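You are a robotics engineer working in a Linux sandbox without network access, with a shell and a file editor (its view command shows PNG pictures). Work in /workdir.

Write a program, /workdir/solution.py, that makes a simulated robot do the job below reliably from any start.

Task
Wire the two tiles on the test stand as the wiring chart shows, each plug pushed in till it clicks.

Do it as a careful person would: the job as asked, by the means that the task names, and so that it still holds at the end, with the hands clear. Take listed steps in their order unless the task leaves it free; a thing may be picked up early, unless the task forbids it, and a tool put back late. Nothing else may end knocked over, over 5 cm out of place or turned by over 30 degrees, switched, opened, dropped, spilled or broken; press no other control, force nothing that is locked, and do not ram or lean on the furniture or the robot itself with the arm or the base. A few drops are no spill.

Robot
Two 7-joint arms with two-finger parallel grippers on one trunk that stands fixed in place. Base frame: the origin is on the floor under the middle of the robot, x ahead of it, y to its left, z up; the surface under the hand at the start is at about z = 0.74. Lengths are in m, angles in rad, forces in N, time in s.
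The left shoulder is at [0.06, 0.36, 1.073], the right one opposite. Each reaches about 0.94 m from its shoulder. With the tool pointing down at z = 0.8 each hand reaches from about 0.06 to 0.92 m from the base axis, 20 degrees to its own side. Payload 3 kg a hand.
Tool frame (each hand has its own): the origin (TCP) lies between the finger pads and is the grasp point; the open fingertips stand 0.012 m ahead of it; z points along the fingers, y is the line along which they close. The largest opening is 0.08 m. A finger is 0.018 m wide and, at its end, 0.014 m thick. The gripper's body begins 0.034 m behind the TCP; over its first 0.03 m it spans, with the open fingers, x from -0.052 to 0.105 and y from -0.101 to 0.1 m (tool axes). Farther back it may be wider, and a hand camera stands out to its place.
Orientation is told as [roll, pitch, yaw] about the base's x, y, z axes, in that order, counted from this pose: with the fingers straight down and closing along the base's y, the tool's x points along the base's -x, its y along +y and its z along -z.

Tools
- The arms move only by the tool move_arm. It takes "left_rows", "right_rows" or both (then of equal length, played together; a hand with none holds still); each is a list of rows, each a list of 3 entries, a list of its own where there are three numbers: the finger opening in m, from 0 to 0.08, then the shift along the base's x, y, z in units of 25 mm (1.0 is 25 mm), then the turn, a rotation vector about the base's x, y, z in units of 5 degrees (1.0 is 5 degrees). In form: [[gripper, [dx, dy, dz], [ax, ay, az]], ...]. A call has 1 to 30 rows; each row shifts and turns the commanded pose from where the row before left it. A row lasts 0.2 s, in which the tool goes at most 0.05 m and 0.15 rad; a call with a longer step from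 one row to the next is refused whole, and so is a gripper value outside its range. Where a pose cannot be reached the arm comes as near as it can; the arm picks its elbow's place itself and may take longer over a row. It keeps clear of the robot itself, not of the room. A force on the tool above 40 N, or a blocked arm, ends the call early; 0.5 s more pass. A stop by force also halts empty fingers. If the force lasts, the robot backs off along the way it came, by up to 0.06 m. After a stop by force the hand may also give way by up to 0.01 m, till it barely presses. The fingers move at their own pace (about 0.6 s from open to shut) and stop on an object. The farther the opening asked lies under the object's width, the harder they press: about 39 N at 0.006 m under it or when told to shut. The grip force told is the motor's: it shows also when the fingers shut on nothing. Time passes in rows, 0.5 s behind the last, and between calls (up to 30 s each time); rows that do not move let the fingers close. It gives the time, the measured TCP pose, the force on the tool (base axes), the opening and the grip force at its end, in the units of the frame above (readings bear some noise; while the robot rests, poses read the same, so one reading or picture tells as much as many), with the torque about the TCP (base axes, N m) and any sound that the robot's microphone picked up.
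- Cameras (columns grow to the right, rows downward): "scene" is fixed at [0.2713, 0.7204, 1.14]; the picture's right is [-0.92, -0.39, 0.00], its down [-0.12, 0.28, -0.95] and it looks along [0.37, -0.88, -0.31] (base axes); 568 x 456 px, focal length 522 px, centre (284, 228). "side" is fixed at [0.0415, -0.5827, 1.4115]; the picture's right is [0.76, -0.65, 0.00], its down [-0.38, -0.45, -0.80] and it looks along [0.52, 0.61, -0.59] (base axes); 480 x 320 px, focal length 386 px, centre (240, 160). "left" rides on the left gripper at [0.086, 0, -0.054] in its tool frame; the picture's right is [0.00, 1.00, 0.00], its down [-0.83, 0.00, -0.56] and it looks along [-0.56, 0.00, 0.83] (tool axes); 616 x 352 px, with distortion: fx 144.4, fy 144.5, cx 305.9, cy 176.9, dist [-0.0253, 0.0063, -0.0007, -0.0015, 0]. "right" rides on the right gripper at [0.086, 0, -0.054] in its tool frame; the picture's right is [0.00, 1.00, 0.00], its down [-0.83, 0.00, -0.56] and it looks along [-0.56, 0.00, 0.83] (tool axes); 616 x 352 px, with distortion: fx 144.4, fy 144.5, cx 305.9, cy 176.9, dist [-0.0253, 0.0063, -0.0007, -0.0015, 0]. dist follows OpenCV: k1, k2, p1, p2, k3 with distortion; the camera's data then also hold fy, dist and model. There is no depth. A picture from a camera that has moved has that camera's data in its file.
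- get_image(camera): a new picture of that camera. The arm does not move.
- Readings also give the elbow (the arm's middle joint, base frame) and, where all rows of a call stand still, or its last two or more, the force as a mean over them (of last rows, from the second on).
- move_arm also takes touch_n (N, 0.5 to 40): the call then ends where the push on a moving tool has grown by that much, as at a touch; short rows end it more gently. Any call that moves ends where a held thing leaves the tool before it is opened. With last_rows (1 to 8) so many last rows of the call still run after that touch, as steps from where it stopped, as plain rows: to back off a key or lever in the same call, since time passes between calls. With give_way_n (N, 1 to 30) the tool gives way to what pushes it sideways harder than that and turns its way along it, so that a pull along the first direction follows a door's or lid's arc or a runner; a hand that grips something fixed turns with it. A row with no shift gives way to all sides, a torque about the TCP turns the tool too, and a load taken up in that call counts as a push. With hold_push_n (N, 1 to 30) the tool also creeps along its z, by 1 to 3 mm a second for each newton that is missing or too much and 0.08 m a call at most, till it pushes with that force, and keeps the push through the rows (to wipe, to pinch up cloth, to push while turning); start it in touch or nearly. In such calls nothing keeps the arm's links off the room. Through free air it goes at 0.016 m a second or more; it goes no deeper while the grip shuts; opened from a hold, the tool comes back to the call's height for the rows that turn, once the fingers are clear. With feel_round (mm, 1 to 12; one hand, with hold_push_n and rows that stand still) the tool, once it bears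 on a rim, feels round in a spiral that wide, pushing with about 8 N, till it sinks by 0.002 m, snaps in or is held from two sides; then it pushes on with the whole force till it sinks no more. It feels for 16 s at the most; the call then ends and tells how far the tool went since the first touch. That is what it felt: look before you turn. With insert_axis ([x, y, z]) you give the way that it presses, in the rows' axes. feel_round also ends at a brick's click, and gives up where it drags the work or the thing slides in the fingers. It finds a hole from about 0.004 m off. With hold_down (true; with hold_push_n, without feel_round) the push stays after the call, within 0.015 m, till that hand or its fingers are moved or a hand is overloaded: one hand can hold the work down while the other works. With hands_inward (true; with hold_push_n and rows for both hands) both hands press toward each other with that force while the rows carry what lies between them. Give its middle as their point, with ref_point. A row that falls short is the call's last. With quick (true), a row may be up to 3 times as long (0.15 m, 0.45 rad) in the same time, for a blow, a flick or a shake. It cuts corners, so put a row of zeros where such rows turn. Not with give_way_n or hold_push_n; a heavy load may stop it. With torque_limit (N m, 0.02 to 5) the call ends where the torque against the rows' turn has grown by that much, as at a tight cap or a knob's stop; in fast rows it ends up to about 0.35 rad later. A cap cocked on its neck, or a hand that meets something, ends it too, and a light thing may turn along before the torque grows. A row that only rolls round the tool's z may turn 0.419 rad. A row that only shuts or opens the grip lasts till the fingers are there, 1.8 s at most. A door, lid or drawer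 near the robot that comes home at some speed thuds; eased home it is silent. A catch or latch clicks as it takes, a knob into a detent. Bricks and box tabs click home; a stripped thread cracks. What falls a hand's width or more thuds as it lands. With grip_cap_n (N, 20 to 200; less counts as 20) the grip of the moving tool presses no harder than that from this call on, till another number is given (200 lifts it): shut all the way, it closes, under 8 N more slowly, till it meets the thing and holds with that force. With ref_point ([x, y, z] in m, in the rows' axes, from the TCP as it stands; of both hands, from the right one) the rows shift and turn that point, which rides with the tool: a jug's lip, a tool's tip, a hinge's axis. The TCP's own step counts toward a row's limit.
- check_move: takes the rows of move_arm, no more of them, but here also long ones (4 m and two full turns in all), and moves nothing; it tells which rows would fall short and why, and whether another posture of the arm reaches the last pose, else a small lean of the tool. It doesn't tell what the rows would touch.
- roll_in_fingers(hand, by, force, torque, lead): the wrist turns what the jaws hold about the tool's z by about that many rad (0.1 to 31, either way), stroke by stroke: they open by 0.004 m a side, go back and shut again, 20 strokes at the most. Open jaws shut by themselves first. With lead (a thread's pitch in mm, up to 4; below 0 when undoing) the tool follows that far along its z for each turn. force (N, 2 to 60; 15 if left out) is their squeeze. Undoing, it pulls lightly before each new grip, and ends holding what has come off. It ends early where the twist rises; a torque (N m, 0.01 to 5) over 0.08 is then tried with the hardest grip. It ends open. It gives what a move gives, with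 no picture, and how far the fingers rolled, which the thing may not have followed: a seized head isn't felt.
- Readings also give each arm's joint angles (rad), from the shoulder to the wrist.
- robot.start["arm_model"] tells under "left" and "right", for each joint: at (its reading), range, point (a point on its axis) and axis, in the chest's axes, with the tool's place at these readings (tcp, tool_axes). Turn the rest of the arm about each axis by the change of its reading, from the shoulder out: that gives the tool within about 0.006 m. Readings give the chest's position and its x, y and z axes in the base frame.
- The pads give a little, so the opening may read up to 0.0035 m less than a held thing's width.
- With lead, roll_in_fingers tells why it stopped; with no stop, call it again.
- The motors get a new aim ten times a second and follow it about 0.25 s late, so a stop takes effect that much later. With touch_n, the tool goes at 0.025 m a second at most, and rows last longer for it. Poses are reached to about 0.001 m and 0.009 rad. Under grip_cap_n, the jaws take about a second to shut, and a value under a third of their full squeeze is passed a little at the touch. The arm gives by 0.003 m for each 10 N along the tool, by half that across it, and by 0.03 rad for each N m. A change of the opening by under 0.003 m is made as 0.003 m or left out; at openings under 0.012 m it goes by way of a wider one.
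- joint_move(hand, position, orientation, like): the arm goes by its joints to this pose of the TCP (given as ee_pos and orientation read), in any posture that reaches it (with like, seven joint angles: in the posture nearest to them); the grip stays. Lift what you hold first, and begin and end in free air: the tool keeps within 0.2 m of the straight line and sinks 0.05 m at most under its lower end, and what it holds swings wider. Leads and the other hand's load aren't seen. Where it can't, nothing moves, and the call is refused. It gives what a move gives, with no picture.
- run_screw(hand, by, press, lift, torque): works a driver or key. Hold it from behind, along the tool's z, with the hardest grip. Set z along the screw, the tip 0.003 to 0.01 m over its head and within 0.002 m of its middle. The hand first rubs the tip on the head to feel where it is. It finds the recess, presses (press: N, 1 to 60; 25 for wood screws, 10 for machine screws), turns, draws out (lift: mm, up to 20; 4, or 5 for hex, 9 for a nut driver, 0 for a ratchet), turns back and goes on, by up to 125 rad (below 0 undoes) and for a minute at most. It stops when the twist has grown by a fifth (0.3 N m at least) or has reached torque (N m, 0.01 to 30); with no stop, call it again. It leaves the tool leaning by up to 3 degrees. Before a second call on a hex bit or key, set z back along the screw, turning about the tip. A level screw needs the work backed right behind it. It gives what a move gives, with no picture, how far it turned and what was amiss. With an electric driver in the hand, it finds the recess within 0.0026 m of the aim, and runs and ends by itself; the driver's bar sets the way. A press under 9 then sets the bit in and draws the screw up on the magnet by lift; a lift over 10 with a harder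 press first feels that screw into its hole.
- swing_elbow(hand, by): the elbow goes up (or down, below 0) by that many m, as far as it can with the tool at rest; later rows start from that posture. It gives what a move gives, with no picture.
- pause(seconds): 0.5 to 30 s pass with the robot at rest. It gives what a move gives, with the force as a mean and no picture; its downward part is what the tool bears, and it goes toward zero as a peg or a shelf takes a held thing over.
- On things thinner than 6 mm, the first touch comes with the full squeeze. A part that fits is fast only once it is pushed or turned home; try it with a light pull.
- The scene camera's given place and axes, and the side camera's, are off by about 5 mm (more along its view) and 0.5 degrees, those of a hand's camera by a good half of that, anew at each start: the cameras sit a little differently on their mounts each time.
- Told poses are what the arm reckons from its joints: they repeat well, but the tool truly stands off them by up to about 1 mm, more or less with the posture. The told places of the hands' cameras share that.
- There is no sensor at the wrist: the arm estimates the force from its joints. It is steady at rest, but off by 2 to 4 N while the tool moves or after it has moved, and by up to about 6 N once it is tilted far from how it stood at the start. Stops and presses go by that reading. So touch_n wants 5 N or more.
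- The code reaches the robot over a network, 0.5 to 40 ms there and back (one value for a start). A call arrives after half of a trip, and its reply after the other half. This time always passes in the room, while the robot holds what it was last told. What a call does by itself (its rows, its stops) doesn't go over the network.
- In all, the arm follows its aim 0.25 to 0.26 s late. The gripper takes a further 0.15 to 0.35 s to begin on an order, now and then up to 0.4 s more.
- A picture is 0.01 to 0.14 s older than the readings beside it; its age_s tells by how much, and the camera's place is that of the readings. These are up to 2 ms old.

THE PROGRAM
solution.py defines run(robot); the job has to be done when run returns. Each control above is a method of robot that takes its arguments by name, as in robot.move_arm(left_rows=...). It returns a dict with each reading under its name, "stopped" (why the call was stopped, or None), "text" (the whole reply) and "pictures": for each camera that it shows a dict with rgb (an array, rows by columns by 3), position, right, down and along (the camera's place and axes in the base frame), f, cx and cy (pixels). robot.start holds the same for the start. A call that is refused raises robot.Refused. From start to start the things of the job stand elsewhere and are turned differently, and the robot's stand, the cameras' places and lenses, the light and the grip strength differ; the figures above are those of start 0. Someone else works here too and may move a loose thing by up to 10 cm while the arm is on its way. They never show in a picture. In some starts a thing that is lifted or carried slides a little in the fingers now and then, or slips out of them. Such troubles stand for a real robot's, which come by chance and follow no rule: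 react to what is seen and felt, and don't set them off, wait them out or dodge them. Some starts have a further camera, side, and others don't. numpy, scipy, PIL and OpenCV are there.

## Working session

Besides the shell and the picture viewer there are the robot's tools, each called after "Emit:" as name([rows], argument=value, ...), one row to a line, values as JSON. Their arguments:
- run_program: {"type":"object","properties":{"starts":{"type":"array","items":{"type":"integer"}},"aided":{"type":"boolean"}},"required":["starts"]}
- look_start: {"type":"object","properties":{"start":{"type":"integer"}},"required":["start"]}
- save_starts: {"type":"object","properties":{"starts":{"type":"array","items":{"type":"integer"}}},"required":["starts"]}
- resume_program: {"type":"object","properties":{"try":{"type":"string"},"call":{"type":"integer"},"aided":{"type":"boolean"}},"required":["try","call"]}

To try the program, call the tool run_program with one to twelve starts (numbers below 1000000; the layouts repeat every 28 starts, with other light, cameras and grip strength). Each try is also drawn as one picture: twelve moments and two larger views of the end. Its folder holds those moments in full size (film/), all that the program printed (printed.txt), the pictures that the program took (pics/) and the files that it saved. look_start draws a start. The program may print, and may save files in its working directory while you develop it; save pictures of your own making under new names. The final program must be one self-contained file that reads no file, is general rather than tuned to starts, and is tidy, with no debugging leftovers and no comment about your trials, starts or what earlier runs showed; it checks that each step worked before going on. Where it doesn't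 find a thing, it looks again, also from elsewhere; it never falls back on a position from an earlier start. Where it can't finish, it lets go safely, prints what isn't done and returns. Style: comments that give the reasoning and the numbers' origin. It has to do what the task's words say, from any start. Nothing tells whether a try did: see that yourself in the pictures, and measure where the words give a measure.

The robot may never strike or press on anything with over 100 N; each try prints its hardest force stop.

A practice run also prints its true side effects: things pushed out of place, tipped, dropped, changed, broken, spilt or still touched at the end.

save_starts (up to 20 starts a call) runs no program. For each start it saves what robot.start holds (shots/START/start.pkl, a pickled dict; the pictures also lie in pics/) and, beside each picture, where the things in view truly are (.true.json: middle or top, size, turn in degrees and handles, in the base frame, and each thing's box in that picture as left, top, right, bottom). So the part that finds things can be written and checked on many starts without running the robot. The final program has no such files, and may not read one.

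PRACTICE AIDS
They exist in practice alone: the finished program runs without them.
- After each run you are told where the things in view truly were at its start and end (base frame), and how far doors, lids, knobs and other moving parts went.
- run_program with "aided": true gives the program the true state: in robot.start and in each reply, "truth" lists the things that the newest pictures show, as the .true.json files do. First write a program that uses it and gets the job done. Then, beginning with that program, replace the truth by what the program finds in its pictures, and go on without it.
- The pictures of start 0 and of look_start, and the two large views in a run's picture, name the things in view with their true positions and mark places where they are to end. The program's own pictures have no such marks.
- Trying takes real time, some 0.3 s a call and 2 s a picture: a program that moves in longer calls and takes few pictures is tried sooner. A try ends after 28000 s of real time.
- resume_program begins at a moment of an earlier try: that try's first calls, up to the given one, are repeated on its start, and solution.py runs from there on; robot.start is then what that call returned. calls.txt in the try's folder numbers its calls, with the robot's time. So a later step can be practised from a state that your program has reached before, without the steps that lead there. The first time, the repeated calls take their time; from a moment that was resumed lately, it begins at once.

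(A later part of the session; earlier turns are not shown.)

Emit:
run_program(starts=[296,299,307,309,310,312,313,319,322,302])

```text
start 296: the program ran to its end; ended at 639 s after 431 calls; force stops 0; side effects: none; picture: runs/048_start296/film.png
truly, at the start (base frame, m): power lead middle [0.651, 0.275, 0.743]; power plug middle [0.757, 0.275, 0.747], turned -117.0 degrees; power plug middle [0.714, 0.189, 0.747], turned -117.0 degrees; data lead middle [0.574, 0.004, 0.744]; data plug middle [0.656, 0.078, 0.747], turned -67.0 degrees; data plug middle [0.677, -0.013, 0.747], turned -73.0 degrees; data lead middle [0.592, -0.099, 0.743]; data plug middle [0.696, -0.082, 0.747], turned -107.0 degrees; data plug middle [0.671, -0.174, 0.747], turned -108.0 degrees; power lead middle [0.516, -0.261, 0.743]; power plug middle [0.596, -0.193, 0.747], turned -76.0 degrees; power plug middle [0.619, -0.286, 0.747], turned -76.0 degrees; thumb nut middle [0.62, 0.418, 0.747], turned -90.0 degrees; thumb nut middle [0.69, 0.418, 0.747], turned -90.0 degrees; controller card middle [0.618, 0.48, 0.747], turned -90.0 degrees; buzzer middle [0.69, 0.48, 0.753], turned -90.0 degrees
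truly, at the end (base frame, m): power lead middle [0.695, 0.051, 0.797]; power plug middle [0.752, 0.027, 0.802], turned -91.0 degrees; power plug middle [0.755, 0.142, 0.802], turned -89.0 degrees; data lead middle [0.678, 0.094, 0.782]; data plug middle [0.757, 0.204, 0.802], turned -88.0 degrees; data plug middle [0.755, -0.017, 0.802], turned -92.0 degrees; data lead middle [0.683, -0.013, 0.778]; data plug middle [0.754, -0.115, 0.802], turned -93.0 degrees; data plug middle [0.756, 0.08, 0.802], turned -89.0 degrees; power lead middle [0.676, -0.105, 0.786]; power plug middle [0.751, -0.177, 0.802], turned -92.0 degrees; power plug middle [0.752, -0.061, 0.802], turned -90.0 degrees; thumb nut middle [0.62, 0.418, 0.747], turned -90.0 degrees; controller card middle [0.618, 0.48, 0.747], turned -90.0 degrees; sign surround middle [0.53, 0.585, 0.752], turned -90.0 degrees; red dot matrix block middle [0.618, 0.545, 0.747], turned -80.0 degrees
All four leads clicked home.

start 299: the program ran to its end; ended at 547 s after 384 calls; force stops 0; side effects: none; picture: runs/048_start299/film.png
truly, at the start (base frame, m): power lead middle [0.571, 0.284, 0.743]; power plug middle [0.664, 0.335, 0.747], turned -88.0 degrees; power plug middle [0.668, 0.239, 0.747], turned -88.0 degrees; data lead middle [0.505, 0.09, 0.743]; data plug middle [0.612, 0.101, 0.747], turned -111.0 degrees; data plug middle [0.578, 0.011, 0.747], turned -111.0 degrees; data lead middle [0.581, -0.077, 0.743]; data plug middle [0.68, -0.035, 0.747], turned -93.0 degrees; data plug middle [0.674, -0.131, 0.747], turned -93.0 degrees; power lead middle [0.479, -0.178, 0.743]; power plug middle [0.582, -0.153, 0.747], turned -103.0 degrees; power plug middle [0.561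, -0.246, 0.747], turned -103.0 degrees; thumb nut middle [0.57, 0.468, 0.747], turned -90.0 degrees; thumb nut middle [0.64, 0.468, 0.747], turned -90.0 degrees; tile test stand middle [0.776, 0.009, 0.801], turned -88.0 degrees; buzzer middle [0.64, 0.53, 0.753], turned -90.0 degrees
truly, at the end (base frame, m): power lead middle [0.637, 0.11, 0.79]; power plug middle [0.718, 0.052, 0.802], turned -89.0 degrees; power plug middle [0.714, 0.167, 0.802], turned -85.0 degrees; data lead middle [0.639, 0.115, 0.784]; data plug middle [0.713, 0.229, 0.802], turned -86.0 degrees; data plug middle [0.721, 0.008, 0.802], turned -90.0 degrees; data lead middle [0.636, 0.007, 0.784]; data plug middle [0.718, 0.105, 0.802], turned -87.0 degrees; data plug middle [0.724, -0.09, 0.802], turned -90.0 degrees; power lead middle [0.645, -0.084, 0.789]; power plug middle [0.724, -0.152, 0.802], turned -90.0 degrees; power plug middle [0.72, -0.036, 0.802], turned -88.0 degrees; thumb nut middle [0.57, 0.468, 0.747], turned -90.0 degrees; controller card middle [0.568, 0.53, 0.747], turned -90.0 degrees; thumb nut middle [0.64, 0.468, 0.747], turned -90.0 degrees; buzzer middle [0.64, 0.53, 0.753], turned -90.0 degrees
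All four leads clicked home.

start 307: the program ran to its end; ended at 628 s after 413 calls; force stops 0; side effects: none; picture: runs/048_start307/film.png
truly, at the start (base frame, m): power lead middle [0.458, 0.155, 0.743]; power plug middle [0.547, 0.213, 0.747], turned -83.0 degrees; power plug middle [0.558, 0.118, 0.747], turned -83.0 degrees; data lead middle [0.548, 0.092, 0.743]; data plug middle [0.636, 0.117, 0.747], turned -93.0 degrees; data plug middle [0.631, 0.021, 0.747], turned -93.0 degrees; data lead middle [0.562, -0.082, 0.743]; data plug middle [0.662, -0.043, 0.747], turned -95.0 degrees; data plug middle [0.654, -0.139, 0.747], turned -95.0 degrees; power lead middle [0.554, -0.304, 0.743]; power plug middle [0.609, -0.213, 0.747], turned -58.0 degrees; power plug middle [0.66, -0.295, 0.747], turned -58.0 degrees; thumb nut middle [0.57, 0.468, 0.747], turned -90.0 degrees; thumb nut middle [0.64, 0.468, 0.747], turned -90.0 degrees; buzzer middle [0.64, 0.53, 0.753], turned -90.0 degrees; controller card middle [0.568, 0.53, 0.747], turned -90.0 degrees
truly, at the end (base frame, m): power lead middle [0.697, 0.209, 0.801]; power plug middle [0.735, 0.114, 0.802], turned -92.0 degrees; power plug middle [0.735, 0.229, 0.802], turned -89.0 degrees; data lead middle [0.662, 0.183, 0.785]; data plug middle [0.737, 0.29, 0.802], turned -88.0 degrees; data plug middle [0.736, 0.07, 0.802], turned -92.0 degrees; data lead middle [0.665, 0.071, 0.779]; data plug middle [0.737, -0.029, 0.802], turned -91.0 degrees; data plug middle [0.737, 0.166, 0.802], turned -89.0 degrees; power lead middle [0.66, -0.018, 0.786]; power plug middle [0.734, -0.091, 0.802], turned -92.0 degrees; power plug middle [0.734, 0.025, 0.802], turned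 -90.0 degrees; thumb nut middle [0.57, 0.468, 0.747], turned -90.0 degrees; controller card middle [0.568, 0.53, 0.747], turned -90.0 degrees; thumb nut middle [0.64, 0.468, 0.747], turned -90.0 degrees; buzzer middle [0.64, 0.53, 0.753], turned -90.0 degrees
All four leads clicked home.

start 309: the program ran to its end; ended at 565 s after 381 calls; force stops 0; side effects: none; picture: runs/048_start309/film.png
truly, at the start (base frame, m): power lead middle [0.525, 0.283, 0.743]; power plug middle [0.631, 0.283, 0.747], turned -117.0 degrees; power plug middle [0.588, 0.198, 0.747], turned -117.0 degrees; data lead middle [0.449, -0.023, 0.744]; data plug middle [0.554, 0.003, 0.747], turned -102.0 degrees; data plug middle [0.533, -0.091, 0.747], turned -103.0 degrees; data lead middle [0.5, -0.08, 0.743]; data plug middle [0.606, -0.062, 0.747], turned -107.0 degrees; data plug middle [0.579, -0.154, 0.747], turned -107.0 degrees; power lead middle [0.501, -0.25, 0.743]; power plug middle [0.607, -0.262, 0.747], turned -123.0 degrees; power plug middle [0.554, -0.342, 0.747], turned -123.0 degrees; tile test stand middle [0.742, -0.008, 0.801], turned -83.0 degrees; wiring chart middle [0.929, -0.03, 0.898], turned -90.0 degrees
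truly, at the end (base frame, m): power lead middle [0.594, 0.081, 0.792]; power plug middle [0.681, 0.029, 0.802], turned -84.0 degrees; power plug middle [0.666, 0.143, 0.801], turned -81.0 degrees; data lead middle [0.598, 0.086, 0.783]; data plug middle [0.662, 0.205, 0.802], turned -81.0 degrees; data plug middle [0.687, -0.014, 0.802], turned -85.0 degrees; data lead middle [0.603, -0.025, 0.786]; data plug middle [0.676, 0.082, 0.802], turned -82.0 degrees; data plug middle [0.698, -0.112, 0.802], turned -85.0 degrees; power lead middle [0.621, -0.11, 0.785]; power plug middle [0.704, -0.173, 0.802], turned -84.0 degrees; power plug middle [0.69, -0.059, 0.802], turned -83.0 degrees; thumb nut middle [0.52, 0.418, 0.747], turned -90.0 degrees; controller card middle [0.518, 0.48, 0.747], turned -90.0 degrees; buzzer middle [0.59, 0.48, 0.753], turned -90.0 degrees; thumb nut middle [0.59, 0.418, 0.747], turned -90.0 degrees
All four leads clicked home.

start 310: the program ran to its end; ended at 589 s after 396 calls; force stops 0; side effects: none; picture: runs/048_start310/film.png
truly, at the start (base frame, m): power lead middle [0.432, 0.231, 0.743]; power plug middle [0.49, 0.32, 0.747], turned -60.0 degrees; power plug middle [0.538, 0.237, 0.747], turned -60.0 degrees; data lead middle [0.474, 0.104, 0.743]; data plug middle [0.571, 0.15, 0.747], turned -91.0 degrees; data plug middle [0.57, 0.054, 0.747], turned -91.0 degrees; data lead middle [0.4, 0.02, 0.744]; data plug middle [0.496, 0.07, 0.747], turned -89.0 degrees; data plug middle [0.497, -0.026, 0.747], turned -89.0 degrees; power lead middle [0.592, -0.31, 0.743]; power plug middle [0.68, -0.252, 0.747], turned -83.0 degrees; power plug middle [0.691, -0.347, 0.747], turned -83.0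 degrees; tile test stand middle [0.68, 0.042, 0.801], turned -85.0 degrees; thumb nut middle [0.54, 0.468, 0.747], turned -90.0 degrees; wiring chart middle [0.87, 0.039, 0.898], turned -91.0 degrees; thumb nut middle [0.47, 0.468, 0.747], turned -90.0 degrees
truly, at the end (base frame, m): power lead middle [0.536, 0.127, 0.787]; power plug middle [0.618, 0.081, 0.802], turned -87.0 degrees; power plug middle [0.607, 0.195, 0.802], turned -82.0 degrees; data lead middle [0.538, 0.14, 0.781]; data plug middle [0.605, 0.257, 0.802], turned -83.0 degrees; data plug middle [0.625, 0.038, 0.802], turned -87.0 degrees; data lead middle [0.541, 0.029, 0.785]; data plug middle [0.616, 0.134, 0.802], turned -84.0 degrees; data plug middle [0.634, -0.06, 0.802], turned -86.0 degrees; power lead middle [0.554, -0.063, 0.785]; power plug middle [0.636, -0.122, 0.802], turned -86.0 degrees; power plug middle [0.626, -0.007, 0.802], turned -85.0 degrees; thumb nut middle [0.47, 0.468, 0.747], turned -90.0 degrees; thumb nut middle [0.54, 0.468, 0.747], turned -90.0 degrees; controller card middle [0.468, 0.53, 0.747], turned -90.0 degrees; buzzer middle [0.54, 0.53, 0.753], turned -90.0 degrees
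All four leads clicked home.

start 312: the program ran to its end; ended at 618 s after 419 calls; force stops 0; side effects: none; picture: runs/048_start312/film.png
truly, at the start (base frame, m): power lead middle [0.694, 0.325, 0.743]; power plug middle [0.8, 0.329, 0.747], turned -115.0 degrees; power plug middle [0.76, 0.242, 0.747], turned -115.0 degrees; data lead middle [0.622, 0.031, 0.743]; data plug middle [0.711, 0.071, 0.747], turned -83.0 degrees; data plug middle [0.722, -0.025, 0.747], turned -83.0 degrees; data lead middle [0.551, -0.069, 0.743]; data plug middle [0.649, -0.025, 0.747], turned -92.0 degrees; data plug middle [0.645, -0.121, 0.747], turned -92.0 degrees; power lead middle [0.571, -0.229, 0.743]; power plug middle [0.674, -0.205, 0.747], turned -104.0 degrees; power plug middle [0.652, -0.298, 0.747], turned -104.0 degrees; thumb nut middle [0.62, 0.418, 0.747], turned -90.0 degrees; thumb nut middle [0.69, 0.418, 0.747], turned -90.0 degrees; tile test stand middle [0.841, -0.048, 0.801], turned -89.0 degrees
truly, at the end (base frame, m): power lead middle [0.737, 0.021, 0.801]; power plug middle [0.783, -0.005, 0.802], turned -81.0 degrees; power plug middle [0.78, 0.111, 0.802], turned -88.0 degrees; data lead middle [0.707, 0.069, 0.783]; data plug middle [0.782, 0.173, 0.802], turned -87.0 degrees; data plug middle [0.786, -0.048, 0.802], turned -91.0 degrees; data lead middle [0.701, -0.049, 0.783]; data plug middle [0.783, 0.049, 0.802], turned -87.0 degrees; data plug middle [0.787, -0.146, 0.802], turned -91.0 degrees; power lead middle [0.708, -0.14, 0.789]; power plug middle [0.785, -0.208, 0.802], turned -91.0 degrees; power plug middle [0.784, -0.093, 0.802], turned -88.0 degrees; thumb nut middle [0.62, 0.418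, 0.747], turned -90.0 degrees; controller card middle [0.618, 0.48, 0.747], turned -90.0 degrees; sign surround middle [0.53, 0.585, 0.752], turned -90.0 degrees; red dot matrix block middle [0.618, 0.545, 0.747], turned -80.0 degrees
All four leads clicked home.

start 313: the program ran to its end; ended at 541 s after 368 calls; force stops 0; side effects: none; picture: runs/048_start313/film.png
truly, at the start (base frame, m): power lead middle [0.614, 0.253, 0.743]; power plug middle [0.712, 0.293, 0.747], turned -95.0 degrees; power plug middle [0.704, 0.197, 0.747], turned -95.0 degrees; data lead middle [0.497, 0.021, 0.743]; data plug middle [0.599, 0.056, 0.747], turned -97.0 degrees; data plug middle [0.587, -0.039, 0.747], turned -97.0 degrees; data lead middle [0.527, -0.16, 0.743]; data plug middle [0.604, -0.086, 0.747], turned -72.0 degrees; data plug middle [0.633, -0.177, 0.747], turned -72.0 degrees; power lead middle [0.461, -0.295, 0.743]; power plug middle [0.562, -0.264, 0.747], turned -100.0 degrees; power plug middle [0.545, -0.359, 0.747], turned -100.0 degrees; tile test stand middle [0.756, -0.078, 0.801], turned -91.0 degrees; thumb nut middle [0.59, 0.368, 0.747], turned -90.0 degrees; thumb nut middle [0.52, 0.368, 0.747], turned -90.0 degrees
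truly, at the end (base frame, m): power lead middle [0.624, 0.026, 0.79]; power plug middle [0.701, -0.033, 0.802], turned -92.0 degrees; power plug middle [0.703, 0.083, 0.802], turned -91.0 degrees; data lead middle [0.625, 0.034, 0.784]; data plug middle [0.706, 0.144, 0.802], turned -89.0 degrees; data plug middle [0.701, -0.076, 0.802], turned -93.0 degrees; data lead middle [0.616, -0.074, 0.785]; data plug middle [0.703, 0.02, 0.802], turned -90.0 degrees; data plug middle [0.698, -0.174, 0.802], turned -94.0 degrees; power lead middle [0.622, -0.164, 0.785]; power plug middle [0.696, -0.237, 0.802], turned -92.0 degrees; power plug middle [0.698, -0.121, 0.802], turned -92.0 degrees; controller card middle [0.518, 0.43, 0.747], turned -90.0 degrees; thumb nut middle [0.52, 0.368, 0.747], turned -90.0 degrees; red dot matrix block middle [0.518, 0.495, 0.747], turned -80.0 degrees; buzzer middle [0.59, 0.43, 0.753], turned -90.0 degrees
All four leads clicked home.

start 319: the program ran to its end; ended at 622 s after 407 calls; force stops 0; side effects: none; picture: runs/048_start319/film.png
truly, at the start (base frame, m): power lead middle [0.581, 0.353, 0.743]; power plug middle [0.687, 0.35, 0.747], turned -118.0 degrees; power plug middle [0.642, 0.266, 0.747], turned -118.0 degrees; data lead middle [0.519, 0.102, 0.743]; data plug middle [0.627, 0.101, 0.747], turned -117.0 degrees; data plug middle [0.583, 0.015, 0.747], turned -117.0 degrees; data lead middle [0.578, -0.045, 0.743]; data plug middle [0.69, -0.038, 0.747], turned -118.0 degrees; data plug middle [0.645, -0.123, 0.747], turned -118.0 degrees; power lead middle [0.509, -0.178, 0.743]; power plug middle [0.614, -0.194, 0.747], turned -126.0 degrees; power plug middle [0.558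, -0.272, 0.747], turned -126.0 degrees; tile test stand middle [0.786, 0.014, 0.801], turned -87.0 degrees; thumb nut middle [0.57, 0.468, 0.747], turned -90.0 degrees; thumb nut middle [0.64, 0.468, 0.747], turned -90.0 degrees
truly, at the end (base frame, m): power lead middle [0.682, 0.077, 0.802]; power plug middle [0.727, 0.056, 0.802], turned -82.0 degrees; power plug middle [0.722, 0.171, 0.802], turned -86.0 degrees; data lead middle [0.648, 0.119, 0.783]; data plug middle [0.72, 0.233, 0.802], turned -85.0 degrees; data plug middle [0.731, 0.012, 0.802], turned -90.0 degrees; data lead middle [0.647, 0.002, 0.784]; data plug middle [0.726, 0.109, 0.802], turned -85.0 degrees; data plug middle [0.736, -0.086, 0.802], turned -89.0 degrees; power lead middle [0.658, -0.078, 0.785]; power plug middle [0.736, -0.148, 0.802], turned -89.0 degrees; power plug middle [0.731, -0.032, 0.802], turned -87.0 degrees; thumb nut middle [0.57, 0.468, 0.747], turned -90.0 degrees; controller card middle [0.568, 0.53, 0.747], turned -90.0 degrees; thumb nut middle [0.64, 0.468, 0.747], turned -90.0 degrees; buzzer middle [0.64, 0.53, 0.753], turned -90.0 degrees
tile A 5V - driver 5V A: the plug lies too near the stand
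tile A 5V - driver 5V A: the plug lies too near the stand
All four leads clicked home.

start 322: the program ran to its end; ended at 602 s after 410 calls; force stops 0; side effects: none; picture: runs/048_start322/film.png
truly, at the start (base frame, m): power lead middle [0.48, 0.23, 0.743]; power plug middle [0.558, 0.302, 0.747], turned -74.0 degrees; power plug middle [0.585, 0.21, 0.747], turned -74.0 degrees; data lead middle [0.49, 0.109, 0.743]; data plug middle [0.594, 0.138, 0.747], turned -101.0 degrees; data plug middle [0.576, 0.043, 0.747], turned -101.0 degrees; data lead middle [0.511, -0.083, 0.743]; data plug middle [0.604, -0.03, 0.747], turned -87.0 degrees; data plug middle [0.61, -0.126, 0.747], turned -87.0 degrees; power lead middle [0.558, -0.353, 0.743]; power plug middle [0.611, -0.261, 0.747], turned -57.0 degrees; power plug middle [0.664, -0.341, 0.747], turned -57.0 degrees; thumb nut middle [0.47, 0.468, 0.747], turned -90.0 degrees; thumb nut middle [0.54, 0.468, 0.747], turned -90.0 degrees; tile test stand middle [0.71, 0.069, 0.801], turned -89.0 degrees; buzzer middle [0.54, 0.53, 0.753], turned -90.0 degrees
truly, at the end (base frame, m): power lead middle [0.572, 0.171, 0.791]; power plug middle [0.652, 0.113, 0.802], turned -91.0 degrees; power plug middle [0.65, 0.227, 0.802], turned -86.0 degrees; data lead middle [0.574, 0.177, 0.783]; data plug middle [0.65, 0.289, 0.802], turned -86.0 degrees; data plug middle [0.655, 0.069, 0.802], turned -91.0 degrees; data lead middle [0.582, 0.069, 0.781]; data plug middle [0.657, -0.029, 0.802], turned -90.0 degrees; data plug middle [0.653, 0.166, 0.802], turned -87.0 degrees; power lead middle [0.579, -0.023, 0.787]; power plug middle [0.656, -0.091, 0.802], turned -91.0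 degrees; power plug middle [0.654, 0.024, 0.802], turned -90.0 degrees; thumb nut middle [0.47, 0.468, 0.747], turned -90.0 degrees; thumb nut middle [0.54, 0.468, 0.747], turned -90.0 degrees; controller card middle [0.468, 0.53, 0.747], turned -90.0 degrees; buzzer middle [0.54, 0.53, 0.753], turned -90.0 degrees
All four leads clicked home.

start 302: the program ran to its end; ended at 578 s after 395 calls; force stops 0; side effects: none; picture: runs/048_start302/film.png
truly, at the start (base frame, m): power lead middle [0.584, 0.25, 0.743]; power plug middle [0.639, 0.341, 0.747], turned -58.0 degrees; power plug middle [0.69, 0.26, 0.747], turned -58.0 degrees; data lead middle [0.571, 0.064, 0.743]; data plug middle [0.647, 0.141, 0.747], turned -71.0 degrees; data plug middle [0.678, 0.051, 0.747], turned -71.0 degrees; data lead middle [0.606, -0.083, 0.743]; data plug middle [0.699, -0.048, 0.747], turned -87.0 degrees; data plug middle [0.704, -0.144, 0.747], turned -87.0 degrees; power lead middle [0.468, -0.116, 0.743]; power plug middle [0.562, -0.065, 0.747], turned -88.0 degrees; power plug middle [0.564, -0.161, 0.747], turned -88.0 degrees; tile test stand middle [0.796, -0.025, 0.801], turned -90.0 degrees; thumb nut middle [0.64, 0.468, 0.747], turned -90.0 degrees; thumb nut middle [0.57, 0.468, 0.747], turned -90.0 degrees; buzzer middle [0.64, 0.53, 0.753], turned -90.0 degrees
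truly, at the end (base frame, m): power lead middle [0.659, 0.075, 0.789]; power plug middle [0.739, 0.019, 0.802], turned -90.0 degrees; power plug middle [0.737, 0.134, 0.801], turned -87.0 degrees; data lead middle [0.665, 0.087, 0.778]; data plug middle [0.74, 0.196, 0.802], turned -88.0 degrees; data plug middle [0.741, -0.025, 0.802], turned -92.0 degrees; data lead middle [0.659, -0.019, 0.78]; data plug middle [0.741, 0.072, 0.802], turned -88.0 degrees; data plug middle [0.741, -0.123, 0.802], turned -91.0 degrees; power lead middle [0.648, -0.128, 0.783]; power plug middle [0.74, -0.069, 0.802], turned -90.0 degrees; power plug middle [0.74, -0.185, 0.802], turned -89.0 degrees; thumb nut middle [0.57, 0.468, 0.747], turned -90.0 degrees; controller card middle [0.568, 0.53, 0.747], turned -90.0 degrees; thumb nut middle [0.64, 0.468, 0.747], turned -90.0 degrees; buzzer middle [0.64, 0.53, 0.753], turned -90.0 degrees
All four leads clicked home.
```

```bash
cd /workdir && cmp solution.py runs/048_start319/solution.py && cmp solution.py final.py && echo "solution.py is the file that ran" && grep -nciE "start [0-9]|trial|debug|layout" solution.py; python3 -c "
import cv2
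im=cv2.imread('runs/048_start319/film.png'); cv2.imwrite('v/m.png',im[400:])"
```

```text
solution.py is the file that ran
0
```

View /workdir/v/m.png

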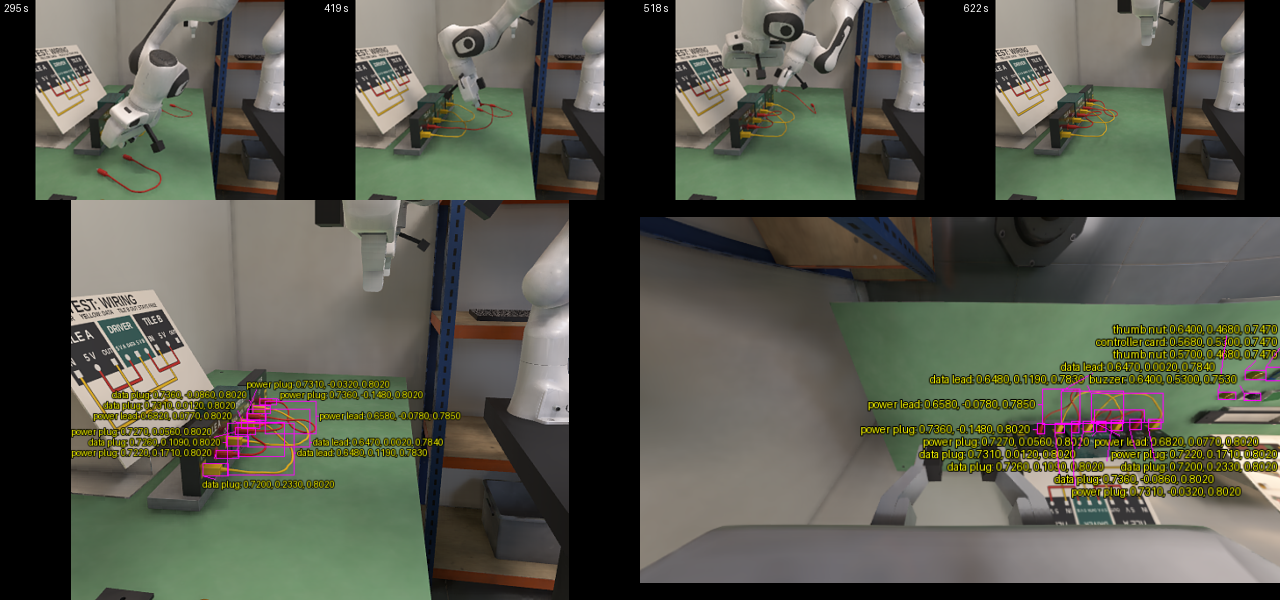

